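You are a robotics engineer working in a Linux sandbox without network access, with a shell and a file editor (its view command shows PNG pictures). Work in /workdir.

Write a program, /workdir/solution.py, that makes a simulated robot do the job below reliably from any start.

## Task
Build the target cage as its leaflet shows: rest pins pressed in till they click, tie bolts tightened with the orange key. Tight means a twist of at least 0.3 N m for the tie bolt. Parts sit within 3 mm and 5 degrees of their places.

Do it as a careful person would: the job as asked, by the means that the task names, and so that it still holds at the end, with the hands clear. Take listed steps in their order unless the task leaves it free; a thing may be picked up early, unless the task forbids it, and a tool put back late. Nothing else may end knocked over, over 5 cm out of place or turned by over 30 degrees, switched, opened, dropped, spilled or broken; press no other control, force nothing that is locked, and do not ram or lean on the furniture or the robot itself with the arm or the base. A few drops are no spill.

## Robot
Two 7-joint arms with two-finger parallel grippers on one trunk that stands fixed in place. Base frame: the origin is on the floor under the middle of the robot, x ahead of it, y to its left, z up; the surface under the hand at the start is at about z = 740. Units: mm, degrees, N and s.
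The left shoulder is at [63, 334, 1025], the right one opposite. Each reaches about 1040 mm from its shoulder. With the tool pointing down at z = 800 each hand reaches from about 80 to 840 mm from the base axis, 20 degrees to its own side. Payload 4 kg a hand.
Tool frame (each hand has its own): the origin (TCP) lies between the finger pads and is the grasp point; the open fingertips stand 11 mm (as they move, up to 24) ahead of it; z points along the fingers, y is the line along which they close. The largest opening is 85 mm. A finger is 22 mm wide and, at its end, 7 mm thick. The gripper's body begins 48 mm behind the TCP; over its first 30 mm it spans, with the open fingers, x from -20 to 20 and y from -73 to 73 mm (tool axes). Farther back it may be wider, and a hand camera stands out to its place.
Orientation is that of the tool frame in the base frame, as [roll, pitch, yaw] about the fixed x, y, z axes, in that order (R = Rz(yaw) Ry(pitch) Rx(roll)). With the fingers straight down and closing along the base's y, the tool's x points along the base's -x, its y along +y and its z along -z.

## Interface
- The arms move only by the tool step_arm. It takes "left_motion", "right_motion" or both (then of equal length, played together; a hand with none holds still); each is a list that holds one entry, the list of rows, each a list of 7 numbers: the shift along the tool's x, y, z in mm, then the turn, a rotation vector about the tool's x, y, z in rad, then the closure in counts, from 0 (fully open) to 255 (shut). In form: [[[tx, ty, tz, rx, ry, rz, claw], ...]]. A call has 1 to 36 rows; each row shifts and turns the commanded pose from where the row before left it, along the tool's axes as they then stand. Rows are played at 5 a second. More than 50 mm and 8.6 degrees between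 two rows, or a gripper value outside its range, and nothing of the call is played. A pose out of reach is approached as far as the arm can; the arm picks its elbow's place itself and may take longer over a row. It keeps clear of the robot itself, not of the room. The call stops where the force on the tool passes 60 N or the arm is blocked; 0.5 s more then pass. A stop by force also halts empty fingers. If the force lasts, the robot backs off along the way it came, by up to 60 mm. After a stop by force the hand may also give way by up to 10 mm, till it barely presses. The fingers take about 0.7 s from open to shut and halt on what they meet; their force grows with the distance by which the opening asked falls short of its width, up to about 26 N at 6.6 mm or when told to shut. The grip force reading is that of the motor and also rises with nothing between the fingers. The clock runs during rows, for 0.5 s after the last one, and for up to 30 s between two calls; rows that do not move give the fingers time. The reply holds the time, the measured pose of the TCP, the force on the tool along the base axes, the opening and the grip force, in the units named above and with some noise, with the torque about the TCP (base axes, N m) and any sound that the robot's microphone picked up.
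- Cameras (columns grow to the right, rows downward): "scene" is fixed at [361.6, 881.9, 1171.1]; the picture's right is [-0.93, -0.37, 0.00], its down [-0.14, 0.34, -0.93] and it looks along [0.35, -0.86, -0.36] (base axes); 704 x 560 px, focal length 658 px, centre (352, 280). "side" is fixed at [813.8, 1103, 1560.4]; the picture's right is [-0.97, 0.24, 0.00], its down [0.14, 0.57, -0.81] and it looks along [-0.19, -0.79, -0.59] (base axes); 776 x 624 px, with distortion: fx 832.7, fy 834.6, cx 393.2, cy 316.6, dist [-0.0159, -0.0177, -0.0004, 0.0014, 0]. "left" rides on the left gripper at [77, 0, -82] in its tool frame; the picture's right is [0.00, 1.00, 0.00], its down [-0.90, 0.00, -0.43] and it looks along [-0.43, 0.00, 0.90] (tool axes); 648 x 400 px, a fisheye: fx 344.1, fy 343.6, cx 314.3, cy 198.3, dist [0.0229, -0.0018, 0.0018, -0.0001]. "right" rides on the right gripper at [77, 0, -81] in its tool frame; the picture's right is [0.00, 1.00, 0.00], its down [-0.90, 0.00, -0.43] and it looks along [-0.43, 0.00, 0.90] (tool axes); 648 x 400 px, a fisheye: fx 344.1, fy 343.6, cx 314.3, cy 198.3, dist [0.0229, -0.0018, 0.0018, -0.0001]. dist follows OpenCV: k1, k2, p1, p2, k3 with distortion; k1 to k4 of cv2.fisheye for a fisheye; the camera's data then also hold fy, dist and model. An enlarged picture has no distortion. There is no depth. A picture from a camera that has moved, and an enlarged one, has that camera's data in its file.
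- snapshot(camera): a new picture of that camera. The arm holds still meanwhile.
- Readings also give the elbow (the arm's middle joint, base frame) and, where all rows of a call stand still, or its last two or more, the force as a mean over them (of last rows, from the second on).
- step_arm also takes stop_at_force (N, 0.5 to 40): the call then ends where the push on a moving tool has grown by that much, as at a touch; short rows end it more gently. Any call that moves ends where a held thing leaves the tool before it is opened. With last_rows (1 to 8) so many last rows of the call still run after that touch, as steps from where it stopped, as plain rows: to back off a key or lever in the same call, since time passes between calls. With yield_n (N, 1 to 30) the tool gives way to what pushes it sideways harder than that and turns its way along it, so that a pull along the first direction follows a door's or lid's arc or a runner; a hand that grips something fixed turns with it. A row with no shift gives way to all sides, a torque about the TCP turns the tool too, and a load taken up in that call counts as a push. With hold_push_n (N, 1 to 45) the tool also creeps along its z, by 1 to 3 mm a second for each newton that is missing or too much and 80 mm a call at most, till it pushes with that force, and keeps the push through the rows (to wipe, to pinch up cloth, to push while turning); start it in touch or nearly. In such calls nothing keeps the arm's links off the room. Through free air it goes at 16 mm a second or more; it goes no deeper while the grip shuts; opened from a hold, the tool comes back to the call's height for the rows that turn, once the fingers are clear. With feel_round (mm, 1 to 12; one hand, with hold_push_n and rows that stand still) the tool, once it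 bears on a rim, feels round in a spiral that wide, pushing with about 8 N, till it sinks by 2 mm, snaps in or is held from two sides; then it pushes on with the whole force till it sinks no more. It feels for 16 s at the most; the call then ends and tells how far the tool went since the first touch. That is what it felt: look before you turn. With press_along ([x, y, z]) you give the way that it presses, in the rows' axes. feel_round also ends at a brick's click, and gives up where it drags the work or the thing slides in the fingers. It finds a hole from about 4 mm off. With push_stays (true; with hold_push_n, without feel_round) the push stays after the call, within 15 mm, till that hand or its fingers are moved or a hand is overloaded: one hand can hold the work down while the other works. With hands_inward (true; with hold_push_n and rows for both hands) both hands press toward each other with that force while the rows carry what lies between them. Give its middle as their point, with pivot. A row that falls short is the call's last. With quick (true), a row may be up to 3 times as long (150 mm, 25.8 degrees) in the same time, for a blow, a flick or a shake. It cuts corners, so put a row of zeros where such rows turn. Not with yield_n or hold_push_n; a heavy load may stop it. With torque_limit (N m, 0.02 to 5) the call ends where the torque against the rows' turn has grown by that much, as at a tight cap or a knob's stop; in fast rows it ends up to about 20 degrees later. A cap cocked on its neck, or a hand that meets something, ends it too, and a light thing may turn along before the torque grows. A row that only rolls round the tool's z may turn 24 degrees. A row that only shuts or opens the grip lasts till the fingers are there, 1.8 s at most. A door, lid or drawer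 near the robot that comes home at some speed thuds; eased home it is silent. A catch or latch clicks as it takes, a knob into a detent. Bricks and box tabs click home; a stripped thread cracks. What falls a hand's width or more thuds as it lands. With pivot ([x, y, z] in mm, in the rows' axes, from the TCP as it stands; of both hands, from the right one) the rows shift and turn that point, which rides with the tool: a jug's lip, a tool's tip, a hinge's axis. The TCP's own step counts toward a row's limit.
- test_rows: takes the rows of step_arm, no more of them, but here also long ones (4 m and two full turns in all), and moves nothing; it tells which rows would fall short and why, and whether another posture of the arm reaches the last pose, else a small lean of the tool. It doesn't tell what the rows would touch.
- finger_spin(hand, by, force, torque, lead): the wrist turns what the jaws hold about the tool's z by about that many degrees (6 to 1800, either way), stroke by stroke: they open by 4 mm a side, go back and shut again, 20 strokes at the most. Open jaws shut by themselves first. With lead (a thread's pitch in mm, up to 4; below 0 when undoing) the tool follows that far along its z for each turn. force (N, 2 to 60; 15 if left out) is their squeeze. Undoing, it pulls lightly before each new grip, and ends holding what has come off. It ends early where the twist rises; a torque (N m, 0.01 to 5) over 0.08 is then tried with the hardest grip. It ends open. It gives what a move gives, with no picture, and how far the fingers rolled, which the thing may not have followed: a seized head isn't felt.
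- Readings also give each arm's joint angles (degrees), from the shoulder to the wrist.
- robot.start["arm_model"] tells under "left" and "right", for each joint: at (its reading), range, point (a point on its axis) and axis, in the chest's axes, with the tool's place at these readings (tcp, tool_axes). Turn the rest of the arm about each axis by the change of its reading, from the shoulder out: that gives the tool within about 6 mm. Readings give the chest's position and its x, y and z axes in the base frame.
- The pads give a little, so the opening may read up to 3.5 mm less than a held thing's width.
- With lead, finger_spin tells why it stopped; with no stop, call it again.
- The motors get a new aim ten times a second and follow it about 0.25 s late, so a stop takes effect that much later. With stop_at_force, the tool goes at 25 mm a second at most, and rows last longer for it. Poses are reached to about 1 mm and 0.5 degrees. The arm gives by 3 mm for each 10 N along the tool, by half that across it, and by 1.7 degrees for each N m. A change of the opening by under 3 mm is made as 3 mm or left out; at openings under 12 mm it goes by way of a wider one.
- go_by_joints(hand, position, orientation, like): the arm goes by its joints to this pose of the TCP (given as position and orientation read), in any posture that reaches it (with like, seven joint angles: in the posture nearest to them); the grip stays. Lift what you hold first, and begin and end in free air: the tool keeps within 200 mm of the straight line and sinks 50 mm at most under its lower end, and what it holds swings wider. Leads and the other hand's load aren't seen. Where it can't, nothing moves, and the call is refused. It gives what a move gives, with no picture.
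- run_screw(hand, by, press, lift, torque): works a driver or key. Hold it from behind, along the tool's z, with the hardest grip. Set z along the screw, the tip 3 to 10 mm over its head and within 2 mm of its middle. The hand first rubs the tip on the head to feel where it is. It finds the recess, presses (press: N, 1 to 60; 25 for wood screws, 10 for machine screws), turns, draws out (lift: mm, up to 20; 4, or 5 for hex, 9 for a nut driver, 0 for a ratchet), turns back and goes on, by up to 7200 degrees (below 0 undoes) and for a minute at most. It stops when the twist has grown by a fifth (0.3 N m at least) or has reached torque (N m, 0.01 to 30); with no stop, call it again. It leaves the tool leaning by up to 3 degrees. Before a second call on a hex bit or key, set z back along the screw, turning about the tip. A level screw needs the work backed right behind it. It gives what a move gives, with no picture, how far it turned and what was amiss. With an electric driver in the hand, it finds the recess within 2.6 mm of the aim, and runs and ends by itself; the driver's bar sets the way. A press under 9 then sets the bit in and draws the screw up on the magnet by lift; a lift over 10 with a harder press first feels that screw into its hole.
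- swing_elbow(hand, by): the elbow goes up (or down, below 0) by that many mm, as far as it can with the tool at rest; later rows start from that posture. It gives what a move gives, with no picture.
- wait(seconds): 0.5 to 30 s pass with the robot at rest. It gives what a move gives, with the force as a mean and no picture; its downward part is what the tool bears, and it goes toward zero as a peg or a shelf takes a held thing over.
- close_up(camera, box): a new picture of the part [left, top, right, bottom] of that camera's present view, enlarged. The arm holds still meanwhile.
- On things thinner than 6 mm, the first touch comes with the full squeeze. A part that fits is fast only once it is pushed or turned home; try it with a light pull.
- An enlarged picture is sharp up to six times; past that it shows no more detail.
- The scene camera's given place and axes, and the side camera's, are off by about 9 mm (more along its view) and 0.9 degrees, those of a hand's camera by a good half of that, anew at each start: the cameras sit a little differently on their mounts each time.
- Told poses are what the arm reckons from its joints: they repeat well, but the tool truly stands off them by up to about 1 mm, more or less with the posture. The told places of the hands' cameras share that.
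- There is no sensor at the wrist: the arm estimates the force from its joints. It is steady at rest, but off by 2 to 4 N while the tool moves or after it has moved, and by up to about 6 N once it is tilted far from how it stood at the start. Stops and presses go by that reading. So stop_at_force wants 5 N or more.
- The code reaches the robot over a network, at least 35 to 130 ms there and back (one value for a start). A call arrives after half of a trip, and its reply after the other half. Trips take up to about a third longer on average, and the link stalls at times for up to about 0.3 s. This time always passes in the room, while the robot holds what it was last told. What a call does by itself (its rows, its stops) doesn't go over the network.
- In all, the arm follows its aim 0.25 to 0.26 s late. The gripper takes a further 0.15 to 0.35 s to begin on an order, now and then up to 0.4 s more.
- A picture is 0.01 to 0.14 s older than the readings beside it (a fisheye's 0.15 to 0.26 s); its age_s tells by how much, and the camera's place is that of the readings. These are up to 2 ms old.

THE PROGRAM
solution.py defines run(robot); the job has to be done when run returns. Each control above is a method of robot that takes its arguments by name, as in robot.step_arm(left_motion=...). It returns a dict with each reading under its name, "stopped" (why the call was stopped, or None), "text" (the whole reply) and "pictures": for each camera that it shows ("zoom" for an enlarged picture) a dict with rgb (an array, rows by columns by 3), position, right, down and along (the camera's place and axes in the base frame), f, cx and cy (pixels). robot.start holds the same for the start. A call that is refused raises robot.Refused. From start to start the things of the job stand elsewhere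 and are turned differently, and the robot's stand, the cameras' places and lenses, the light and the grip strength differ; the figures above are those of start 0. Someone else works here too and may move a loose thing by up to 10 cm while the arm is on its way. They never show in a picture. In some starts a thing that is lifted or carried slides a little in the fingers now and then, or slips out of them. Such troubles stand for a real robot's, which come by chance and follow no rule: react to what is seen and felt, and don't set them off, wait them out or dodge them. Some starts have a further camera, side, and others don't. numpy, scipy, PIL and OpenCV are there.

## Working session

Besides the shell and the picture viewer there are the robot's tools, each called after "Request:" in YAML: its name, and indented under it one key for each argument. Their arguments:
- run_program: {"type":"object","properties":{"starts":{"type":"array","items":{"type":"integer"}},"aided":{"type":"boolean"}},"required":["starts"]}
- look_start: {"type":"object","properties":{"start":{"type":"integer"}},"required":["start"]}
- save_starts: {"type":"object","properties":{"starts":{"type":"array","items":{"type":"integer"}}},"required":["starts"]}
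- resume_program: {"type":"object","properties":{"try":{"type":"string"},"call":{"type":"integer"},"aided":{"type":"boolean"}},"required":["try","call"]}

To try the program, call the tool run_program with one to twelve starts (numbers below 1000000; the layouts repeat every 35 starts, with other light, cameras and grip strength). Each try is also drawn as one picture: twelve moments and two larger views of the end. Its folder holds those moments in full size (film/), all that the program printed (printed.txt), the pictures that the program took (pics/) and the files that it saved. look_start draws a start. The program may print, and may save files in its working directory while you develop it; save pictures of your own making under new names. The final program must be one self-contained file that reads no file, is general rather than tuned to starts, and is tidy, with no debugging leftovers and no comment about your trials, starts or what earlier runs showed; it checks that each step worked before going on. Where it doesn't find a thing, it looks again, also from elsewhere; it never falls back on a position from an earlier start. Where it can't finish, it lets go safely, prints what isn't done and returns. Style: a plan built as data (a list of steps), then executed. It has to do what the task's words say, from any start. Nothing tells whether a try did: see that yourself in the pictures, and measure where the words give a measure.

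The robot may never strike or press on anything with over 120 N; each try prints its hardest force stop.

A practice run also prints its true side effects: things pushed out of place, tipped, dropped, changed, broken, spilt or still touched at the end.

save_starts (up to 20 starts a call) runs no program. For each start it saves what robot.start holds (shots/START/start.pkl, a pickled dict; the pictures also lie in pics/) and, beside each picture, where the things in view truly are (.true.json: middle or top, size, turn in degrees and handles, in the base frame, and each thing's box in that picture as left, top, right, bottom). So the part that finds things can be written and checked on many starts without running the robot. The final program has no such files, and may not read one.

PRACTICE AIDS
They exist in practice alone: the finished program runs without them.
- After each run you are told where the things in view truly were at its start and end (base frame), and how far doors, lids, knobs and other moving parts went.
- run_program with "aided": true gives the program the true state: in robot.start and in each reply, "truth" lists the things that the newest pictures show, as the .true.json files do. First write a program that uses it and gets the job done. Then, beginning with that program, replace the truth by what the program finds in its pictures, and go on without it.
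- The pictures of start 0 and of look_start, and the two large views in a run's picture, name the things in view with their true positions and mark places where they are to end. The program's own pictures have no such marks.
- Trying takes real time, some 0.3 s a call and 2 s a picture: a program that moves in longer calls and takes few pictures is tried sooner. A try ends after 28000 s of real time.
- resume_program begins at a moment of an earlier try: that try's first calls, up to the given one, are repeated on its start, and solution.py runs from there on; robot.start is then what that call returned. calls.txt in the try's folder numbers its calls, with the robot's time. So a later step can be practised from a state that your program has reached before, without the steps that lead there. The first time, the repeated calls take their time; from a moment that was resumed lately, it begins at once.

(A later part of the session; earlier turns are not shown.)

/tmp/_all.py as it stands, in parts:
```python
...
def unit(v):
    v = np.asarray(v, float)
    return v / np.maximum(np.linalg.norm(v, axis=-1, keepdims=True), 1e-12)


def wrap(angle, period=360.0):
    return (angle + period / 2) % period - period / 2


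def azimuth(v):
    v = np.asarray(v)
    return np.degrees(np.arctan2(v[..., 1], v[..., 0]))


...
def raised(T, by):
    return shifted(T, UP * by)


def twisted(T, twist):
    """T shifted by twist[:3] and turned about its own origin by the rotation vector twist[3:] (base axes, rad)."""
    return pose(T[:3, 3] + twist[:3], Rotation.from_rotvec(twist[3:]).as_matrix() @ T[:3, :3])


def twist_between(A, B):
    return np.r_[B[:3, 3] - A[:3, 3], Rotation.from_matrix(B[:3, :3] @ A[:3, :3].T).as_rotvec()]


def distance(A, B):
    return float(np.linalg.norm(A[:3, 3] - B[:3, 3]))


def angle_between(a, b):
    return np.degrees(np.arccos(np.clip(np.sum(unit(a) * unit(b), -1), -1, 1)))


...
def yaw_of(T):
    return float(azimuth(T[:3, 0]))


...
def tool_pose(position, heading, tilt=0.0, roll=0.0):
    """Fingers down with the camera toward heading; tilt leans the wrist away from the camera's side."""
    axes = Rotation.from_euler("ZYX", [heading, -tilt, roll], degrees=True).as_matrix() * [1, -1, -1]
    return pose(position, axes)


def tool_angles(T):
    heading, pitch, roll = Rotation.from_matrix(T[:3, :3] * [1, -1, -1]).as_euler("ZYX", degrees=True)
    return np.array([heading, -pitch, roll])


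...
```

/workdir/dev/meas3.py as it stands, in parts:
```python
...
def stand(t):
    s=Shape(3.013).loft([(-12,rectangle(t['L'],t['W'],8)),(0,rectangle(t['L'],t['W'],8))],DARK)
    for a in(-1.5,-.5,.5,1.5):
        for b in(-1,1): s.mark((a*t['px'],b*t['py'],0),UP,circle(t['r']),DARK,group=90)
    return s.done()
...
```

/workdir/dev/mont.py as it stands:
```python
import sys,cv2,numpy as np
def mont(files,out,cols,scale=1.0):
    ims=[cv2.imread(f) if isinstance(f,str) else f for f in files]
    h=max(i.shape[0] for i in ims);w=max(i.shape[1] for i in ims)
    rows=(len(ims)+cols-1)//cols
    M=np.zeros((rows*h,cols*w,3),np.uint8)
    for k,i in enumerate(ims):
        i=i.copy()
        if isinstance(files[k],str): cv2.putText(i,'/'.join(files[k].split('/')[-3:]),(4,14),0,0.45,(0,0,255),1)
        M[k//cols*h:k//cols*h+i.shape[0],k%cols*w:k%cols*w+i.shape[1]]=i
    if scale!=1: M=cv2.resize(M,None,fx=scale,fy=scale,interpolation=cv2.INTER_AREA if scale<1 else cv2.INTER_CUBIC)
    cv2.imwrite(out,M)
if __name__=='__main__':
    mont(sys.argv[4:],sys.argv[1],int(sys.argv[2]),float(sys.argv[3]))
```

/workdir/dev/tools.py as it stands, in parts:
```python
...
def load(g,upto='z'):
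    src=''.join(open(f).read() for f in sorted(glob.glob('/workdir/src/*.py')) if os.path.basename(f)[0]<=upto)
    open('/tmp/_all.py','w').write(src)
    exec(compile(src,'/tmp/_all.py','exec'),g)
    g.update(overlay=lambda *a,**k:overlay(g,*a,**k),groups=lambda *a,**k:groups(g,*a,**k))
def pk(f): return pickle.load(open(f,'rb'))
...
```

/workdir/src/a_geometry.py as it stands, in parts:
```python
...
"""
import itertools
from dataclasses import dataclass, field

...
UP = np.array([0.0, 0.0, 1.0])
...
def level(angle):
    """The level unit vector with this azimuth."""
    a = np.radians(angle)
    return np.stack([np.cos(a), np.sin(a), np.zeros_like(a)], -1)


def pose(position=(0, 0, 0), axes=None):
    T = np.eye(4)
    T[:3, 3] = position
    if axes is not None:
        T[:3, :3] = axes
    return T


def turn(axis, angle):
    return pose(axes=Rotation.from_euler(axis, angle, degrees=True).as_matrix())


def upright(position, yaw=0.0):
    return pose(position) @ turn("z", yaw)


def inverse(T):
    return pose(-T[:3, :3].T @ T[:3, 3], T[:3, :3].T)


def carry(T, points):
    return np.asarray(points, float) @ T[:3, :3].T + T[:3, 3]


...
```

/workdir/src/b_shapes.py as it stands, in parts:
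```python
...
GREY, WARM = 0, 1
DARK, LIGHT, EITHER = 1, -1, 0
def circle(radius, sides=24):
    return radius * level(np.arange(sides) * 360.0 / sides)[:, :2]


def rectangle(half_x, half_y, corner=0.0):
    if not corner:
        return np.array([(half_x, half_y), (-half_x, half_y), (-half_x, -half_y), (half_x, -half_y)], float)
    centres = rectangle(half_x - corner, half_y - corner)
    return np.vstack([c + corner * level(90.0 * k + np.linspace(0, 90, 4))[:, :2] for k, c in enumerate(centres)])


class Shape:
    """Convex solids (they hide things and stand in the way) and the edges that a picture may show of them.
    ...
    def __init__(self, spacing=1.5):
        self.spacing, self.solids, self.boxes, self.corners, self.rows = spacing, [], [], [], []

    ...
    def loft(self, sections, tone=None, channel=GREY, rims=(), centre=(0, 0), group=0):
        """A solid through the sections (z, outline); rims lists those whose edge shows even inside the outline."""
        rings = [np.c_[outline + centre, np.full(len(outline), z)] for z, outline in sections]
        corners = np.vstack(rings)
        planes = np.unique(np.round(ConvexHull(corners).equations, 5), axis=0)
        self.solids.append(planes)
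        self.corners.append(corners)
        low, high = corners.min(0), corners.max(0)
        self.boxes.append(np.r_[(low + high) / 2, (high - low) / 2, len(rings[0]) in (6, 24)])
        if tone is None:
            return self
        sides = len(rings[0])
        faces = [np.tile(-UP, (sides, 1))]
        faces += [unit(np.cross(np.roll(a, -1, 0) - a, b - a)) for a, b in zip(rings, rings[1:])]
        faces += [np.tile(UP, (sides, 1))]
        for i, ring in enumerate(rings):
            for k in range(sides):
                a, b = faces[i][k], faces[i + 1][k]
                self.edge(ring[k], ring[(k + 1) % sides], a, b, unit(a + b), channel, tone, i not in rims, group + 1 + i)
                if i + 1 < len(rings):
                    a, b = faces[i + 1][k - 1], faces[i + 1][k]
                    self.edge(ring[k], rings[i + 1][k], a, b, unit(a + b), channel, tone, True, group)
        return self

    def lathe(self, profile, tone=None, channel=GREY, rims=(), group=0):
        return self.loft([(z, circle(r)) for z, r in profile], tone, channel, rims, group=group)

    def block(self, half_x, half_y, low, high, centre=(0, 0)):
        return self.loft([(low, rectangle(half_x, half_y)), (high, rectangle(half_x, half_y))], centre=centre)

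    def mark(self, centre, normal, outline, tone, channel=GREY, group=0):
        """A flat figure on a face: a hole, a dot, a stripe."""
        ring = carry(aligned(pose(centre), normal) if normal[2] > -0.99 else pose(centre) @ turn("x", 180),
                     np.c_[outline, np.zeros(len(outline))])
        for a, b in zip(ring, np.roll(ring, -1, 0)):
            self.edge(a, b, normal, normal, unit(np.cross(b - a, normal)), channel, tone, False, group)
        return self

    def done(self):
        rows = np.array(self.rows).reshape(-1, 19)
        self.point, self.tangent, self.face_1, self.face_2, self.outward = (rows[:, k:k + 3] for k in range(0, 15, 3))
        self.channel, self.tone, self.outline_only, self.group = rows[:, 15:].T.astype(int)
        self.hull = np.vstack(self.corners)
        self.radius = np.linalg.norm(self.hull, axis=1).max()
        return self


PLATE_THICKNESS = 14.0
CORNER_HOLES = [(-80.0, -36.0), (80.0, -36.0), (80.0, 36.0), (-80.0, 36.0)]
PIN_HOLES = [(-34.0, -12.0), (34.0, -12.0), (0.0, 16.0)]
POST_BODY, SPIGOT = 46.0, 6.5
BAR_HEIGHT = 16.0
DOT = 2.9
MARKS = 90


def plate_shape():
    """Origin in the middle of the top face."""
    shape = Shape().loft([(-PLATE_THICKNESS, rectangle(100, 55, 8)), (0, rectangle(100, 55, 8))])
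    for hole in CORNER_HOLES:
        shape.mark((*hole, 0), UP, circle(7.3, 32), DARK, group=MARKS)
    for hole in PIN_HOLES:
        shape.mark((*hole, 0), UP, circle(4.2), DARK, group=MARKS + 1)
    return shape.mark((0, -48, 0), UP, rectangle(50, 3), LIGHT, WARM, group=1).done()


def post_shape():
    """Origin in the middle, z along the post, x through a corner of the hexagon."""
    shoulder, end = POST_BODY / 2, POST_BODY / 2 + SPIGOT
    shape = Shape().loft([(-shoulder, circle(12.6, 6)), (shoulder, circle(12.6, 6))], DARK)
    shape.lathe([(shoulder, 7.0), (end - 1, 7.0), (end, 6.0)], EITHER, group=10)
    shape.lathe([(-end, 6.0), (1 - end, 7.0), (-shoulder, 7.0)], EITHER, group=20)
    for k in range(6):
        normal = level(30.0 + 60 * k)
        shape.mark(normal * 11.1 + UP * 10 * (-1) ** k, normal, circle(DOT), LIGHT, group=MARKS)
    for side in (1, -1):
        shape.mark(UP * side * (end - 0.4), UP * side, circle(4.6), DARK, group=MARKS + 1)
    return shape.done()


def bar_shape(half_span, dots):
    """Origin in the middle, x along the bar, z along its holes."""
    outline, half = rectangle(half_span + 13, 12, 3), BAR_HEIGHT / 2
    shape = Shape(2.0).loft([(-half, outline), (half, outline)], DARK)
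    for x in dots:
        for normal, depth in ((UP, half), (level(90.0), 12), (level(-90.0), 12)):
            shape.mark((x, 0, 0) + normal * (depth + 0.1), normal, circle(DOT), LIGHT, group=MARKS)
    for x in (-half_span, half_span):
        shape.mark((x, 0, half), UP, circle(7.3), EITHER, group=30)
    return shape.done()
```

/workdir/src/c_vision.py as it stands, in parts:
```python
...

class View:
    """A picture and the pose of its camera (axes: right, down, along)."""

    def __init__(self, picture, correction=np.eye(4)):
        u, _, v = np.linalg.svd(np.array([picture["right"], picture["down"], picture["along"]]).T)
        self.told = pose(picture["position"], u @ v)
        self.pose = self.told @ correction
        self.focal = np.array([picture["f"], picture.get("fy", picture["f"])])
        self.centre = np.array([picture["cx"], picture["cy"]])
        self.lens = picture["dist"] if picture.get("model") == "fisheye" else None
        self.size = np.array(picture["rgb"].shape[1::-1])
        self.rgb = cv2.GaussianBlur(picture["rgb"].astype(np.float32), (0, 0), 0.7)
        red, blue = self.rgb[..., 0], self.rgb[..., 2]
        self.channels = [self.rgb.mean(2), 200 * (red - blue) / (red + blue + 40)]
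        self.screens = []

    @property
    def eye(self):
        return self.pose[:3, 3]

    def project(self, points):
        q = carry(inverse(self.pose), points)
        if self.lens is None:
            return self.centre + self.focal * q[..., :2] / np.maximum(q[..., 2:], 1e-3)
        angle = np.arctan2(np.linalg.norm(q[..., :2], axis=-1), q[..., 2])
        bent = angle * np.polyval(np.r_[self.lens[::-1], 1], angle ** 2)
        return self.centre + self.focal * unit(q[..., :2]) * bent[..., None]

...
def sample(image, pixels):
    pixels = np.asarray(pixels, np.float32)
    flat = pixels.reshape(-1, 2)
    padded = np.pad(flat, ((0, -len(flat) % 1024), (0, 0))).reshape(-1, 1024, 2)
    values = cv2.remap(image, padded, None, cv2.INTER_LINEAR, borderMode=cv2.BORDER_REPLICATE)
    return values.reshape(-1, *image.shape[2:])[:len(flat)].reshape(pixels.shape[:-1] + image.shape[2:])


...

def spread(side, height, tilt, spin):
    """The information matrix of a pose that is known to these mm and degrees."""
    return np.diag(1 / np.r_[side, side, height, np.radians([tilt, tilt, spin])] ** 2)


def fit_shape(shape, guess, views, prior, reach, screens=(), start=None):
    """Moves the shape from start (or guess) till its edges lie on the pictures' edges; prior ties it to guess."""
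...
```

View /workdir/v/g.png

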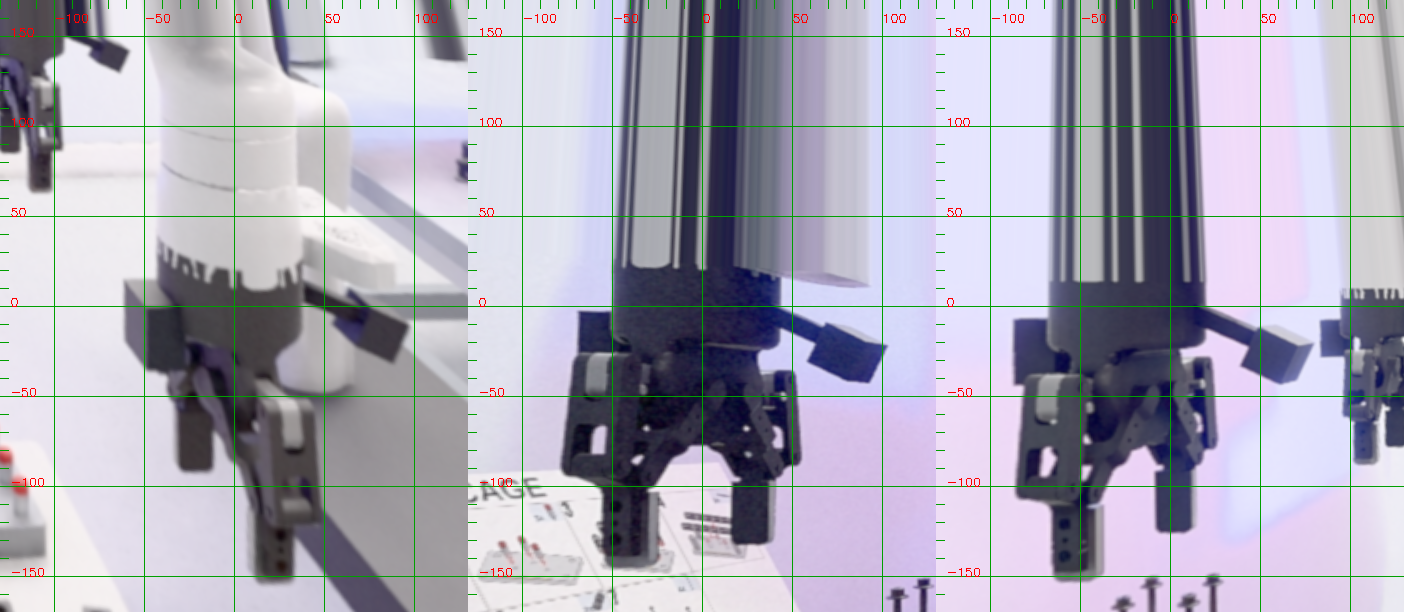

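```bash
cd /workdir; cp -r src dev/src_old; python - <<'E'
s=open('src/b_shapes.py').read()
s=s[:s.index('PLATE_THICKNESS = 14.0')]
s=s.replace("self.spacing, self.solids, self.boxes, self.corners, self.rows = spacing, [], [], [], []","self.spacing, self.solids, self.rings, self.rows = spacing, [], [], []")
s=s.replace('''        corners = np.vstack(rings)
        planes = np.unique(np.round(ConvexHull(corners).equations, 5), axis=0)
        self.solids.append(planes)
        self.corners.append(corners)
        low, high = corners.min(0), corners.max(0)
        self.boxes.append(np.r_[(low + high) / 2, (high - low) / 2, len(rings[0]) in (6, 24)])
''','''        self.solids.append(np.unique(np.round(ConvexHull(np.vstack(rings)).equations, 5), axis=0))
        self.rings.append(np.array(rings))
''')
s=s.replace("        self.hull = np.vstack(self.corners)\n","        self.corners = [rings.reshape(-1, 3) for rings in self.rings]\n        self.hull = np.vstack(self.corners)\n")
s=s.replace('''        self.radius = np.linalg.norm(self.hull, axis=1).max()
        return self
''','''        self.radius = np.linalg.norm(self.hull, axis=1).max()
        return self

    def skin(self, spacing):
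        """Points all over the solids' surfaces, their corners among them."""
        points = []
        for rings in self.rings:
            rings = np.array([np.broadcast_to(rings[0].mean(0), rings[0].shape), *rings,
                              np.broadcast_to(rings[-1].mean(0), rings[0].shape)])
            for a, b in zip(rings, rings[1:]):
                for ring in np.linspace(a, b, 2 + int(np.linalg.norm(b - a, axis=1).max() / spacing)):
                    for p, q in zip(ring, np.roll(ring, -1, 0)):
                        points.append(np.linspace(p, q, 1 + int(np.linalg.norm(q - p) / spacing), endpoint=False))
        return np.unique(np.round(np.vstack(points), 1), axis=0)
''')
s+='''MARKS = 90
PLATE_THICKNESS, STAND_THICKNESS, RACK_THICKNESS = 14.0, 12.0, 30.0
CORNER_HOLES = [(-80.0, -36.0), (80.0, -36.0), (80.0, 36.0), (-80.0, 36.0)]
PIN_HOLES = [(-34.0, -12.0), (34.0, -12.0), (0.0, 16.0)]
STAND_HOLES = [(x, y) for x in (-87.0, -29.0, 29.0, 87.0) for y in (-29.0, 29.0)]
RACK_PINS = [(-70.0, -44.0), (-70.0, 0.0), (-70.0, 44.0)]
RACK_BOLTS = [(x, y) for x in (80.0, 140.0) for y in (-32.0, 32.0)]
RACK_DEPTH = 26.0
POST_BODY, SPIGOT, BAR_HEIGHT = 45.0, 7.0, 16.0
PIN_BODY, PIN_STEM = 33.0, 10.0
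BOLT_HEAD, BOLT_WASHER, BOLT_LENGTH = 8.0, 9.8, 141.0
KEY_LENGTH = 85.5
DOT = 3.15


def plate_shape():
    """Origin in the middle of the top face, as with the stand."""
    shape = Shape().loft([(-PLATE_THICKNESS, rectangle(100, 55, 8)), (0, rectangle(100, 55, 8))])
    for hole in CORNER_HOLES:
        shape.mark((*hole, 0), UP, circle(7.5, 32), DARK, group=MARKS)
    for hole in PIN_HOLES:
        shape.mark((*hole, 0), UP, circle(4.42), DARK, group=MARKS)
    return shape.mark((0, -49, 0.1), UP, rectangle(50, 2.95), LIGHT, WARM).done()


def stand_shape():
    shape = Shape(3.0).loft([(-STAND_THICKNESS, rectangle(111, 52, 6)), (0, rectangle(111, 52, 6))])
    for hole in STAND_HOLES:
        shape.mark((*hole, 0), UP, circle(8.0), DARK, group=MARKS)
    return shape.done()


def rack_shape():
    """Origin on the top face, at the key's hole."""
    outline = rectangle(125, 60, 6) + (35, 0)
    shape = Shape(4.0).loft([(-RACK_THICKNESS, outline), (0, outline)], EITHER, rims=(1,))
    for hole, radius in [((0, 0), 4.1), *((h, 4.9) for h in RACK_PINS), *((h, 4.75) for h in RACK_BOLTS)]:
        shape.mark((*hole, 0), UP, circle(radius, 16), DARK, group=MARKS)
    return shape.done()


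def leaflet_shape():
    """Origin on the table under the middle of the lower edge, y toward the back; known by its view from above."""
    sheet = pose((0, 0, 2)) @ turn("x", 65)
    shape = Shape(3.0).loft([(0, rectangle(202, 78) + (0, 77)), (275, rectangle(202, 13) + (0, 142))])
    normal = sheet[:3, 2]
    shape.mark(carry(sheet, (101, 48, 1)), normal, rectangle(61, 34, 4), DARK)
    shape.mark(carry(sheet, (101, 48, 1)), normal, rectangle(41, 14.6), LIGHT)
    for x, y in PIN_HOLES:
        shape.mark(carry(sheet, (101 + 0.61 * x, 48 + 0.61 * y, 1)), normal, circle(4.5), LIGHT, WARM, MARKS)
    return shape.done()


def post_shape():
    """Origin in the middle, z along the post, x through a corner of the hexagon."""
    shoulder, end = POST_BODY / 2, POST_BODY / 2 + SPIGOT
    shape = Shape().loft([(0.4 - shoulder, circle(12.69, 6)), (shoulder - 0.4, circle(12.69, 6))], DARK)
    shape.lathe([(shoulder - 0.4, 7.0), (end - 1.1, 7.0), (end, 5.9)], EITHER, group=10)
    shape.lathe([(-end, 5.9), (1.1 - end, 7.0), (0.4 - shoulder, 7.0)], EITHER, group=20)
    for k in range(6):
        normal = level(30.0 + 60 * k)
        shape.mark(normal * 11.2 - UP * 10 * (-1) ** k, normal, circle(DOT, 16), LIGHT, group=MARKS)
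    for side in (1, -1):
        shape.mark(UP * side * end, UP * side, circle(4.7), DARK, group=MARKS + 1)
    return shape.done()


def bar_shape(half_span, dots):
    """Origin in the middle, x along the bar, z along its holes."""
    outline, half = rectangle(half_span + 13, 12, 3), BAR_HEIGHT / 2
    shape = Shape(2.0).loft([(-half, outline), (half, outline)], DARK)
    for x in dots:
        for normal, depth in ((UP, half + 0.3), (level(90.0), 12.2), (level(-90.0), 12.2)):
            shape.mark((x, 0, 0) + normal * depth, normal, circle(DOT, 16), LIGHT, group=MARKS)
    for x, side in itertools.product((-half_span, half_span), (1, -1)):
        shape.mark((x, 0, side * half), UP * side, circle(7.75), EITHER, group=30)
    return shape.done()


def pin_shape():
    """Origin on top of the red cap."""
    shape = Shape(1.0).lathe([(-PIN_BODY, 6.9), (-11, 6.9)], EITHER)
    shape.lathe([(-11, 7.25), (-3.5, 7.25), (-1, 6.0), (0, 3.5)], LIGHT, WARM, rims=(0,), group=MARKS)
    return shape.lathe([(-PIN_BODY - PIN_STEM, 3.0), (1 - PIN_BODY - PIN_STEM, 4.0), (-PIN_BODY, 4.0)], EITHER, group=10).done()


def bolt_shape():
    """Origin on top of the head."""
    shape = Shape().lathe([(-BOLT_LENGTH, 3.2), (0.8 - BOLT_LENGTH, 3.85), (-BOLT_WASHER, 3.85)], DARK)
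    shape.lathe([(-BOLT_WASHER, 10.45), (-BOLT_HEAD, 10.45)], DARK, group=MARKS)
    shape.lathe([(-BOLT_HEAD, 6.5), (-0.5, 6.5), (0, 6.0)], EITHER, group=20)
    return shape.mark((0, 0, 0), UP, circle(3.65), DARK, group=30).done()


def key_shape():
    """Origin in the middle of the handle, x along it."""
    wide, narrow = rectangle(29.8, 7.85, 5), rectangle(27.05, 5.1, 2.3)
    shape = Shape().loft([(-10.5, narrow), (-7.2, wide), (7.2, wide), (10.5, narrow)], LIGHT, WARM, group=MARKS)
    return shape.lathe([(-KEY_LENGTH, 3.25), (-10.5, 3.25)], EITHER).done()


def finger_tip(opening):
    """How far the fingertips stand ahead of the TCP."""
    return np.sqrt(57.15 ** 2 - (opening / 2 - 4.7) ** 2) - 32.7


@functools.lru_cache(None)
def hand_shape(opening, closed=None):
    """The hand up to the wrist, in the tool frame; with closed, all that the fingers sweep between the two openings."""
    inner = opening if closed is None else closed
    y, shut, tip, back = opening / 2, inner / 2, finger_tip(inner), finger_tip(opening)
    shape = Shape()
    for side in (1, -1):
        def strip(half_x, low, high):
            return rectangle(half_x, (high - low) / 2) + (0, side * (high + low) / 2)
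        shape.loft([(back - 38, strip(11, shut, y + 7)), (tip, strip(11, shut, y + 7))])
        shape.loft([(back - 38, strip(9, y + 7, y + 14)), (tip - 5, strip(9, y + 7, y + 14))])
        shape.loft([(-66, strip(20, 8, 64 + y / 4)), (back - 43, strip(15, shut - 1, y + 32)),
                    (back - 35, strip(14, shut, y + 14))])
    shape.loft([(-108, rectangle(36, 62)), (-70, rectangle(21, 66 + y / 5)), (-48, rectangle(20, 20))])
    shape.loft([(-330, circle(47, 12)), (-105, circle(45, 12))])
    shape.block(24, 24, -120, -78, (79, 0)).block(13, 22, -140, -92, (-51, 0)).block(26, 47, -185, -138, (66, 0))
    return shape.done()
'''
open('src/b_shapes.py','w').write(s)
s=open('src/a_geometry.py').read().replace("import itertools\n","import functools\nimport itertools\n")
open('src/a_geometry.py','w').write(s)
E
python - <<'E'
import sys; sys.path.insert(0,'/workdir/dev')
from tools import *
load(globals(),'c')
for f in(plate_shape,stand_shape,rack_shape,leaflet_shape,post_shape,pin_shape,bolt_shape,key_shape): s=f(); print(f.__name__,len(s.point),len(s.skin(6)))
h=hand_shape(40,22); p=h.skin(9); print(len(p),(p[:,2]>-66).sum())
import json
for n in range(35):
    t=json.load(open(f'/workdir/shots/{n}/pics/000_scene.true.json'))['things']; P=[x for x in t if 'plate' in x['name']][0]
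    B=[x for x in t if 'bolt' in x['name']]; by=B[0]['yaw'] if B else 0
    F=upright(P['centre'],by+90); L=lambda x:carry(inverse(F),x['centre'])
    po=np.array([L(x) for x in t if 'post' in x['name']])
    print(n,P['centre'][:2],P['yaw'],by,'posts x',po[:,0].min().round(),po[:,0].max().round(),'y',po[:,1].min().round(),po[:,1].max().round(),'bars',[(int(L(x)[0]),int(L(x)[1])) for x in t if 'bar' in x['name']],'lying',[(x['centre'],x['yaw'],x['tilt']) for x in t if 'post' in x['name'] and x['tilt']>10][:0])
E
```

```text
plate_shape 342 2598
stand_shape 192 3050
rack_shape 628 4064
leaflet_shape 274 14560
post_shape 798 442
pin_shape 1440 412
bolt_shape 2544 820
key_shape 1872 715
3450 839
0 [682.0, 91.0] -93.0 -89.0 posts x -205.0 207.0 y 143.0 349.0 bars [(-230, 50), (-99, -20), (-159, 39), (-89, 103)] lying []
1 [715.0, 14.0] -90.0 -90.0 posts x -296.0 116.0 y -80.0 281.0 bars [(-255, 6), (-256, -170), (-203, 41), (-88, 34)] lying []
2 [665.0, -17.0] -87.0 -95.0 posts x -232.0 171.0 y -51.0 267.0 bars [(-208, -78), (-106, -83), (-152, -32), (-91, 38)] lying []
3 [693.0, 63.0] -85.0 -83.0 posts x -271.0 142.0 y -96.0 307.0 bars [(-230, 43), (-123, -67), (-169, -8), (-110, 48)] lying []
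4 [676.0, -50.0] -95.0 -95.0 posts x -241.0 91.0 y 69.0 318.0 bars [(-223, -53), (-89, -79), (-150, 19), (-98, 62)] lying []
5 [693.0, 123.0] -96.0 -87.0 posts x -261.0 175.0 y -113.0 289.0 bars [(-222, 12), (-98, 25), (-162, 12), (-232, 203)] lying []
6 [626.0, 92.0] -90.0 -91.0 posts x -247.0 170.0 y -67.0 256.0 bars [(-218, 3), (-91, -114), (-160, -30), (-89, 18)] lying []
7 [567.0, -38.0] -89.0 -86.0 posts x -220.0 140.0 y 130.0 295.0 bars [(-206, 28), (-94, -53), (-137, 17), (-80, 82)] lying []
8 [701.0, -18.0] -87.0 -90.0 posts x -237.0 106.0 y 82.0 318.0 bars [(-273, 10), (-260, -184), (-116, 37), (-257, 181)] lying []
9 [654.0, -92.0] -81.0 -90.0 posts x -284.0 122.0 y -129.0 297.0 bars [(-233, 14), (-101, -90), (-181, 18), (-245, 176)] lying []
10 [701.0, 122.0] 178.0 -93.0 posts x -237.0 125.0 y -30.0 225.0 bars [(-186, -62), (12, -130), (-130, -58), (-191, 80)] lying []
11 [670.0, -46.0] -91.0 -85.0 posts x -218.0 177.0 y 147.0 292.0 bars [(-233, 23), (-114, -35), (-170, 44), (-99, 79)] lying []
12 [545.0, -524.0] -136.0 -134.0 posts x -264.0 171.0 y 130.0 305.0 bars [(-276, 0), (-271, -160), (-188, -8), (-134, 59)] lying []
13 [701.0, 65.0] 92.0 -86.0 posts x -238.0 162.0 y 132.0 288.0 bars [(-255, 102), (-131, -42), (-193, 14), (-121, 81)] lying []
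14 [638.0, 84.0] -94.0 -91.0 posts x -255.0 119.0 y 93.0 262.0 bars [(-230, -31), (-105, -63), (-174, -24), (-112, 52)] lying []
15 [686.0, -28.0] -92.0 -88.0 posts x -239.0 199.0 y 128.0 290.0 bars [(-226, 30), (-99, -68), (-155, -13), (-104, 57)] lying []
16 [583.0, -88.0] -90.0 -90.0 posts x -262.0 140.0 y 133.0 290.0 bars [(-230, 9), (-98, -70), (-150, 34), (-107, 47)] lying []
17 [678.0, 70.0] -90.0 -89.0 posts x -233.0 156.0 y -100.0 285.0 bars [(-241, 49), (-95, -79), (-160, 0), (-88, 70)] lying []
18 [671.0, -41.0] -88.0 -90.0 posts x -230.0 155.0 y 48.0 292.0 bars [(-222, 49), (-170, 91), (-225, -171), (-131, -15)] lying []
19 [649.0, 1.0] -90.0 -97.0 posts x -290.0 46.0 y 61.0 284.0 bars [(-257, -79), (-106, -72), (-174, -6), (-125, 67)] lying []
20 [678.0, -30.0] -90.0 -90.0 posts x -243.0 85.0 y -17.0 284.0 bars [(-206, 28), (-87, -73), (-142, -3), (-257, 13)] lying []
21 [646.0, -29.0] -88.0 -89.0 posts x -231.0 125.0 y 118.0 309.0 bars [(-232, 8), (-190, -130), (-177, 2), (-110, 43)] lying []
22 [680.0, -98.0] -87.0 -91.0 posts x -246.0 118.0 y -51.0 303.0 bars [(-238, -16), (-90, -43), (-163, 11), (-94, 100)] lying []
23 [667.0, -30.0] -95.0 -87.0 posts x -278.0 -40.0 y 130.0 279.0 bars [(-257, -1), (-124, -54), (-192, 18), (-137, 75)] lying []
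24 [711.0, 55.0] -89.0 -87.0 posts x -167.0 151.0 y -88.0 298.0 bars [(-200, 0), (-87, -48), (-143, -24), (-198, 160)] lying []
25 [596.0, 7.0] 82.0 -84.0 posts x -268.0 70.0 y 129.0 294.0 bars [(-229, 41), (-135, -36), (-169, 57), (-110, 91)] lying []
26 [718.0, 42.0] -86.0 -87.0 posts x -245.0 95.0 y -124.0 313.0 bars [(-200, 33), (-96, -25), (-141, 54), (-86, 99)] lying []
27 [624.0, 1.0] -97.0 -93.0 posts x -248.0 163.0 y 99.0 278.0 bars [(-221, -2), (-110, -164), (-145, -34), (-96, 53)] lying []
28 [693.0, 7.0] -81.0 -89.0 posts x -203.0 141.0 y 140.0 329.0 bars [(-220, -41), (-114, -57), (-174, 16), (-112, 88)] lying []
29 [668.0, 50.0] 93.0 -86.0 posts x -126.0 212.0 y -83.0 305.0 bars [(-202, -28), (-98, 32), (-148, 30), (-195, 254)] lying []
30 [624.0, -76.0] -98.0 -86.0 posts x -246.0 158.0 y 111.0 285.0 bars [(-200, 36), (-102, -64), (-148, -26), (-93, 70)] lying []
31 [631.0, -35.0] -76.0 -89.0 posts x -236.0 177.0 y 154.0 288.0 bars [(-217, -1), (-114, -70), (-162, 7), (-111, 87)] lying []
32 [641.0, -59.0] -97.0 -87.0 posts x -223.0 174.0 y 152.0 320.0 bars [(-252, 73), (-110, -64), (-168, 23), (-102, 60)] lying []
33 [638.0, 102.0] -86.0 -89.0 posts x -248.0 100.0 y 137.0 298.0 bars [(-256, -164), (-127, -27), (-178, 14), (-118, 108)] lying []
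34 [561.0, -470.0] -131.0 -124.0 posts x -189.0 240.0 y 123.0 308.0 bars [(-214, 67), (-113, -41), (-154, 19), (-85, 92)] lying []
```

```bash
cd /workdir; python - <<'E'
s=open('src/b_shapes.py').read()
s=s.replace('''        return np.unique(np.round(np.vstack(points), 1), axis=0)
''','''        points = np.vstack(points)
        return np.vstack([self.hull, points[np.unique(np.round(points / spacing), axis=0, return_index=True)[1]]])
''')
open('src/b_shapes.py','w').write(s)

s=open('src/c_vision.py').read()
a=s.index('class View:'); b=s.index('    @property\n    def eye')
s=s[:a]+'''def told_pose(picture):
    u, _, v = np.linalg.svd(np.array([picture["right"], picture["down"], picture["along"]]).T)
    return pose(picture["position"], u @ v)


class View:
    """A picture, the pose of its camera (axes: right, down, along) and the (shape, pose) pairs that block its sight."""

    def __init__(self, picture, camera=None, screens=()):
        self.pose = told_pose(picture) if camera is None else camera
        self.screens = list(screens)
        self.focal = np.array([picture["f"], picture.get("fy", picture["f"])])
        self.centre = np.array([picture["cx"], picture["cy"]])
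        self.lens = picture["dist"] if picture.get("model") == "fisheye" else None
        self.size = np.array(picture["rgb"].shape[1::-1])
        self.rgb = cv2.GaussianBlur(picture["rgb"].astype(np.float32), (0, 0), 0.7)
        red, blue = self.rgb[..., 0], self.rgb[..., 2]
        self.channels = [self.rgb.mean(2), 200 * (red - blue) / (red + blue + 40)]

    @functools.cached_property
    def cues(self):
        """From 0 to 1 in each pixel: how much darker, and how much warmer in colour, it is than its surroundings."""
        window = np.ones((int(0.2 * self.focal[0]),) * 2, np.uint8)
        grey, warm = self.channels
        ground = cv2.blur(cv2.morphologyEx(grey, cv2.MORPH_CLOSE, window), (9, 9))
        return [np.clip((0.75 - grey / (ground + 1)) / 0.3, 0, 1), np.clip((warm - np.median(warm) - 20) / 40, 0, 1)]

    def open_pixels(self, screens=()):
        """1 where none of the screens is in the picture."""
        mask = np.ones(self.size[::-1], np.float32)
        for shape, T in self.screens + list(screens):
            for corners in shape.corners:
                points = carry(T, corners)
                if (carry(inverse(self.pose), points)[:, 2] > 5).all():
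                    outline = cv2.convexHull(self.project(points).round().astype(np.int32))
                    cv2.fillConvexPoly(mask, outline, 0.0)
        return cv2.erode(mask, np.ones((5, 5), np.uint8))

'''+s[b:]
s=s.replace('''def spread(side, height, tilt, spin):
    """The information matrix of a pose that is known to these mm and degrees."""
    return np.diag(1 / np.r_[side, side, height, np.radians([tilt, tilt, spin])] ** 2)
''','''def known_to(shifts, turns, axes=np.eye(3)):
    """The information matrix of a pose that is known to these mm along, and degrees about, the given axes."""
    frame = np.kron(np.eye(2), axes)
    return frame @ np.diag(1 / np.r_[shifts, np.radians(turns)] ** 2) @ frame.T


def spread(side, height, tilt, spin):
    return known_to((side, side, height), (tilt, tilt, spin))
''')
s+='''
def seat_camera(views, shape, guesses, prior):
    """How the camera truly sits (as a pose in its told frame) and where the shape is, from its fit in each view."""
    thing, correction = guesses[0], np.zeros(6)
    told, sights = [view.pose for view in views], [inverse(v.pose) @ g for v, g in zip(views, guesses)]
    mounting = spread(6, 6, 0.7, 0.7)
    for reach in (4.0, 1.5, 1.0):
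        normal = np.zeros((12, 12))
        normal[:6, :6], normal[6:, 6:] = prior, mounting
        pull = np.r_[prior @ twist_between(thing, guesses[0]), -mounting @ correction]
        for k, view in enumerate(views):
            fit = fit_shape(shape, view.pose @ sights[k], [view], spread(10, 10, 1.5, 5), reach)
            sights[k] = inverse(view.pose) @ fit.pose
            if fit.support > 0.6:
                axes, lever = view.pose[:3, :3], fit.pose[:3, 3] - view.eye
                rates = np.c_[np.eye(6), -np.block([[axes, np.cross(axes.T, lever).T], [np.zeros((3, 3)), axes]])]
                doubt = np.linalg.inv(fit.information + spread(50, 50, 9, 9)) + np.linalg.inv(spread(0.3, 0.3, 0.06, 0.06))
                normal += rates.T @ np.linalg.solve(doubt, rates)
                pull += rates.T @ np.linalg.solve(doubt, twist_between(thing, fit.pose))
        step = np.linalg.solve(normal, pull)
        thing, correction = twisted(thing, step[:6]), correction + step[6:]
        for view, camera in zip(views, told):
            view.pose = camera @ twisted(np.eye(4), correction)
    return twisted(np.eye(4), correction), thing, float(np.sqrt(np.diag(np.linalg.inv(normal))[6:9].max()))


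class Chart:
    """The bench from above, put together from several views: what is dark or warm at each height."""
    CELL = 2.0

    def __init__(self, views, centre, half, screens=()):
        steps = np.arange(-half, half + 1, self.CELL)
        self.grid = np.stack(np.meshgrid(steps + centre[0], steps + centre[1]), -1)
        self.views = [(view, view.open_pixels(screens)) for view in views]
        self.layers = {}

    def layer(self, channel, z):
        """The cue where nearly all views agree on it; half where no view shows the spot."""
        if (channel, z) not in self.layers:
            points = np.dstack([self.grid, np.full(self.grid.shape[:2], z)])
            total, weights = np.zeros((2, *self.grid.shape[:2]), np.float32)
            for view, mask in self.views:
                pixels = cv2.resize(view.project(points[::2, ::2]), None, fx=2, fy=2)[:points.shape[0], :points.shape[1]]
                cue = sample(view.cues[channel], pixels)
                weight = sample(mask, pixels) * view.inside(pixels) * (1.3 - cue) / np.sum((points - view.eye) ** 2, -1)
                total, weights = total + weight * cue, weights + weight
            self.layers[channel, z] = (total / np.maximum(weights, 1e-12)).astype(np.float32)
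        return self.layers[channel, z]

    def kernel(self, outlines, yaw):
        """Weights that give a cue's mean inside the outlines less its mean just around them."""
        half = int(max(np.linalg.norm(outline, axis=1).max() for outline in outlines) / self.CELL) + 6
        inside = np.zeros((2 * half + 1,) * 2, np.uint8)
        for outline in outlines:
            corners = outline @ turn("z", yaw)[:2, :2].T / self.CELL + half
            cv2.fillPoly(inside, [(16 * corners).round().astype(np.int32)], 1, shift=4)
        ring = cv2.dilate(inside, np.ones((7, 7), np.uint8)) - cv2.dilate(inside, np.ones((3, 3), np.uint8))
        return (inside / inside.sum() - ring / ring.sum()).astype(np.float32)

    def peaks(self, pattern, table, yaws, count):
        """The best (score, pose on the table) for a pattern of (channel, height, outlines) patches."""
        best = np.full(self.grid.shape[:2], -1.0, np.float32)
        best_yaw = np.zeros_like(best)
        for yaw in yaws:
            score = sum(cv2.filter2D(self.layer(channel, table + height), -1, self.kernel(outlines, yaw))
                        for channel, height, outlines in pattern) / len(pattern)
            best_yaw[score > best] = yaw
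            best = np.maximum(best, score)
        found = []
        for _ in range(count):
            row, column = np.unravel_index(best.argmax(), best.shape)
            found.append((float(best[row, column]), upright((*self.grid[row, column], table), best_yaw[row, column])))
            cv2.circle(best, (int(column), int(row)), 6, -1.0, -1)
        return found
'''
open('src/c_vision.py','w').write(s)
E
cat > src/d_arms.py <<'E'

# ---------------------------------------------------------------- arms

UPPER_ARM, FOREARM, HAND_LENGTH = 420.8, 314.4, 309.5
WIDE_OPEN, SHUT = 85, 0


def between(start, goal, step=45.0, swing=8.0, start_heading=None, goal_heading=None):
    """Evenly spaced tool poses that lead from start to goal."""
    a, b = tool_angles(start), tool_angles(goal)
    a[0] = a[0] if start_heading is None else start_heading
    b[0] = a[0] + wrap(b[0] - a[0]) if goal_heading is None else goal_heading
    count = max(1, int(np.ceil(max(distance(start, goal) / step, np.linalg.norm(b - a) / swing))))
    return [tool_pose(start[:3, 3] + s * (goal[:3, 3] - start[:3, 3]), *(a + s * (b - a)))
            for s in np.arange(1, count + 1) / count]


class Arm:
    """One arm with its gripper and camera. It keeps track of the commanded pose, from which the rows count."""

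    def __init__(self, robot, name):
        self.robot, self.name, self.reading = robot, name, robot.start
        self.side = 1 if name == "left" else -1
        chest = pose(robot.start["chest position"], np.array(robot.start["chest axes"]).T)
        self.shoulder = carry(chest, (63, 334 * self.side, 0))
        self.rest = tool_pose(carry(chest, (330, 480 * self.side, 55)), 30 * self.side)
        self.offset = np.zeros(3)
        self.aim, self.doubt, self.asked_opening = self.tool, 0.3, WIDE_OPEN
        self.fisheye = View(robot.start["pictures"][name])
        self.told_mount = inverse(self.tool) @ self.fisheye.pose
        self.mount = self.told_mount
        self.load = None

    @property
    def tool(self):
        axes = Rotation.from_euler("xyz", self.reading[self.name + "_orientation"], degrees=True).as_matrix()
        return pose(self.reading[self.name + "_position"] + self.offset, axes)

    @property
    def opening(self):
        return self.reading[self.name + "_grip_width"]

    @property
    def force(self):
        return np.array(self.reading.get(self.name + "_mean force", self.reading[self.name + "_force"]))

    def heading(self, T, present=False):
        """The heading of T, counted so that a turn between two of them stays within the wrist's range."""
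        middle = azimuth(T[:3, 3] - self.shoulder) - present * self.side * self.reading[self.name + "_joint angles"][6]
        return middle + wrap(tool_angles(T)[0] - middle)

    def strain(self, tools):
        """For each tool pose, 0 where the arm is at ease, more near its limits, infinite beyond them."""
        x, z = tools[..., :3, 0], tools[..., :3, 2]
        wrist = tools[..., :3, 3] - HAND_LENGTH * z
        reach, out = np.linalg.norm(wrist - self.shoulder, axis=-1), unit(wrist - self.shoulder)
        left = unit(np.cross(UP, out))
        drop = np.arccos(np.clip((FOREARM ** 2 + reach ** 2 - UPPER_ARM ** 2) / (2 * FOREARM * reach), -1, 1))[..., None]
        forearm = out * np.cos(drop) - np.cross(out, left) * np.sin(drop)
        top, bend = np.cross(forearm, left), angle_between(forearm, z)
        x = x - (forearm + z) * (np.sum(x * forearm, -1) / np.maximum(1 + np.sum(forearm * z, -1), 0.01))[..., None]
        twist = np.degrees(np.arctan2(np.sum(x * left, -1), np.sum(x * top, -1)))
        swivel = wrap(np.degrees(np.arctan2(np.sum(z * left, -1), -np.sum(z * top, -1))), 180) * np.minimum(bend / 30, 1)
        used = np.stack([(reach - 600) / 118, (400 - reach) / 110, (bend - 80) / 33, (np.abs(twist) - 50) / 100,
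                         (np.abs(twist + swivel) - 80) / 82, (300 - np.linalg.norm(wrist[..., :2], axis=-1)) / 80])
        return np.where(used.max(0) > 1, np.inf, np.sum(np.maximum(used, 0) ** 3, 0))

    def rows(self, start, poses):
        claw = 255.0 if self.asked_opening == SHUT else max(0.0, (WIDE_OPEN - self.asked_opening) / 0.334)
        steps = [inverse(a) @ b for a, b in zip([start, *poses], poses)]
        return [[*step[:3, 3], *Rotation.from_matrix(step[:3, :3]).as_rotvec(), claw] for step in steps]

    def can_follow(self, poses):
        keep = np.unique(np.linspace(0, len(poses) - 1, 36).round().astype(int))
        try:
            reply = self.robot.test_rows(**{self.name + "_motion": [self.rows(self.aim, [poses[k] for k in keep])]})
        except self.robot.Refused:
            return False
        return "every row is in reach" in reply["text"]

    def take_reading(self, reply, doubt):
        """After a call that leaves the commanded pose near the measured one."""
        self.reading = reply
        self.aim, self.doubt = self.tool, doubt
        return reply

    def play(self, poses, opening=None, **options):
        """Moves through the poses; True if nothing stopped it."""
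        self.asked_opening = self.asked_opening if opening is None else opening
        for k in range(0, len(poses), 36):
            start, part = self.aim, poses[k:k + 36]
            self.reading = self.robot.step_arm(**{self.name + "_motion": [self.rows(start, part)]}, **options)
            stop = self.reading["stopped"]
            if stop and "on the row's line" in stop and "stop_at_force" in options:
                self.aim = min((twisted(a, s * twist_between(a, b)) for a, b in zip([start, *part], part) for s in
                                np.linspace(0, 1, 31)), key=lambda T: distance(T, self.tool))
                self.doubt += 0.1
            elif stop:
                self.take_reading(self.reading, 0.3)
            if stop:
                return False
            self.aim = part[-1]
        return True

    def glide(self, poses, opening=None):
        """Moves through free air, stands still and squares the commanded pose with the measured one."""
        if not self.play([*poses, poses[-1], poses[-1]], opening):
            return False
        error = twist_between(self.aim, self.tool)
        if np.linalg.norm(error[:3]) > 2.5 or np.linalg.norm(error[3:]) > 0.02:
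            self.take_reading(self.reading, 1.0)
            return False
        gain = self.doubt / (self.doubt + 1)
        self.aim, self.doubt = twisted(self.aim, gain * error), gain
        return True

    def grip(self, opening):
        self.play([self.aim], opening)
        return self.opening

    def look(self, points=None):
        """A picture as the hand stands: enlarged to the points, if there are any and they fit into one."""
        box = None
        if points is not None:
            self.fisheye.pose = self.tool @ self.mount
            pixels = np.clip(self.fisheye.project(points), 0, self.fisheye.size)
            half = max(np.ptp(pixels, axis=0).max() / 2 + 10, 70)
            if half < 270:
                halves = np.minimum(half, self.fisheye.size / 2)
                middle = np.clip((pixels.min(0) + pixels.max(0)) / 2, halves, self.fisheye.size - halves)
                box = [int(k) for k in (*(middle - halves), *(middle + halves))]
        if box is None:
            picture = self.robot.snapshot(camera=self.name)["pictures"][self.name]
        else:
            picture = self.robot.close_up(camera=self.name, box=box)["pictures"]["zoom"]
        tool = pose(self.tool[:3, 3], told_pose(picture)[:3, :3] @ self.told_mount[:3, :3].T)
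        return View(picture, tool @ self.mount, [(hand_shape(round(self.opening)), tool)])

E
cat > dev/t2.py <<'E'
from tools import *
load(globals(),'c')
import json,time
def truth(n): return json.load(open(f'/workdir/shots/{n}/pics/000_scene.true.json'))['things']
PLATE=plate_shape()
pat=[(GREY,14,[circle(7)+h for h in CORNER_HOLES]),(GREY,14,[circle(3.5)+h for h in PIN_HOLES]),(WARM,14,[rectangle(50,2)+(0,-49)])]
for n in range(35):
    s=pk(f'../shots/{n}/start.pkl'); P=[x for x in truth(n) if 'plate' in x['name']][0]; out=[]; t=time.time()
    for c,p in s['pictures'].items():
        v=View(p); ch=Chart([v],(600,0),700); sc,T=ch.peaks(pat,740,range(0,360,5),1)[0]
        f=fit_shape(PLATE,raised(T,14),[v],spread(5,10,1,3),4)
        out.append(f"{c} {sc:.2f} {f.support:.2f} {f.count} e{np.linalg.norm(T[:2,3]-P['centre'][:2]):.0f}/{wrap(yaw_of(T)-P['yaw']):.0f}")
    print(n,' | '.join(out),round(time.time()-t,1),flush=True)
    if n>=int(sys.argv[1]): break
E
cd dev; python t2.py 13
```

```text
0 scene 0.58 0.99 340 e18/-2 | right 0.52 0.91 312 e4/-2 | left 0.38 0.28 97 e367/93 | side 0.49 0.98 334 e32/-2 15.9
1 scene 0.62 0.99 338 e39/0 | right 0.60 0.88 300 e2/0 | left 0.50 0.70 241 e11/0 | side 0.70 0.84 286 e6/0 16.1
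2 scene 0.65 0.96 330 e3/-3 | right 0.58 0.97 332 e6/2 | left 0.53 0.87 296 e5/2 | side 0.54 0.83 283 e12/2 16.2
3 scene 0.57 0.97 332 e32/0 | right 0.45 0.78 266 e11/0 | left 0.36 0.25 87 e412/85 | side 0.72 0.99 337 e17/0 15.1
4 scene 0.59 0.98 336 e20/0 | right 0.72 0.97 332 e8/0 | left 0.43 0.78 268 e8/0 | side 0.65 1.00 342 e2/0 14.1
5 scene 0.38 0.78 268 e26/1 | right 0.62 0.97 333 e4/1 | left 0.49 0.99 306 e1/1 | side 0.66 0.91 310 e14/1 14.4
6 scene 0.81 1.00 342 e8/0 | right 0.75 1.00 342 e7/0 | left 0.68 0.94 321 e2/0 | side 0.80 1.00 342 e10/0 14.9
7 scene 0.71 0.99 339 e4/-1 | right 0.77 0.99 339 e11/-1 | left 0.71 1.00 342 e4/-1 | side 0.79 1.00 342 e15/-1 14.9
8 scene 0.65 0.97 333 e39/2 | right 0.45 0.75 255 e14/-3 | left 0.52 0.94 322 e9/2 | side 0.69 0.99 337 e12/2 14.4
9 scene 0.49 0.92 315 e17/1 | right 0.67 0.98 336 e2/1 | left 0.59 0.95 326 e18/1 | side 0.76 0.97 331 e12/1 14.4
10 scene 0.47 0.79 271 e14/2 | right 0.39 0.63 215 e6/2 | left 0.62 0.92 313 e3/2 | side 0.56 1.00 341 e7/2 14.5
11 scene 0.74 0.99 337 e17/1 | right 0.62 0.87 299 e8/1 | left 0.56 0.89 304 e3/1 | side 0.77 1.00 342 e8/1 15.3
12 scene 0.50 0.99 340 e9/1 | right 0.77 0.98 335 e9/1 | left 0.31 0.26 89 e428/91 | side 0.64 1.00 342 e15/1 14.7
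13 scene 0.34 0.37 127 e257/88 | right 0.39 0.73 250 e9/-2 | left 0.32 0.44 149 e13/-2 | side 0.76 0.96 327 e3/-2 14.5
```

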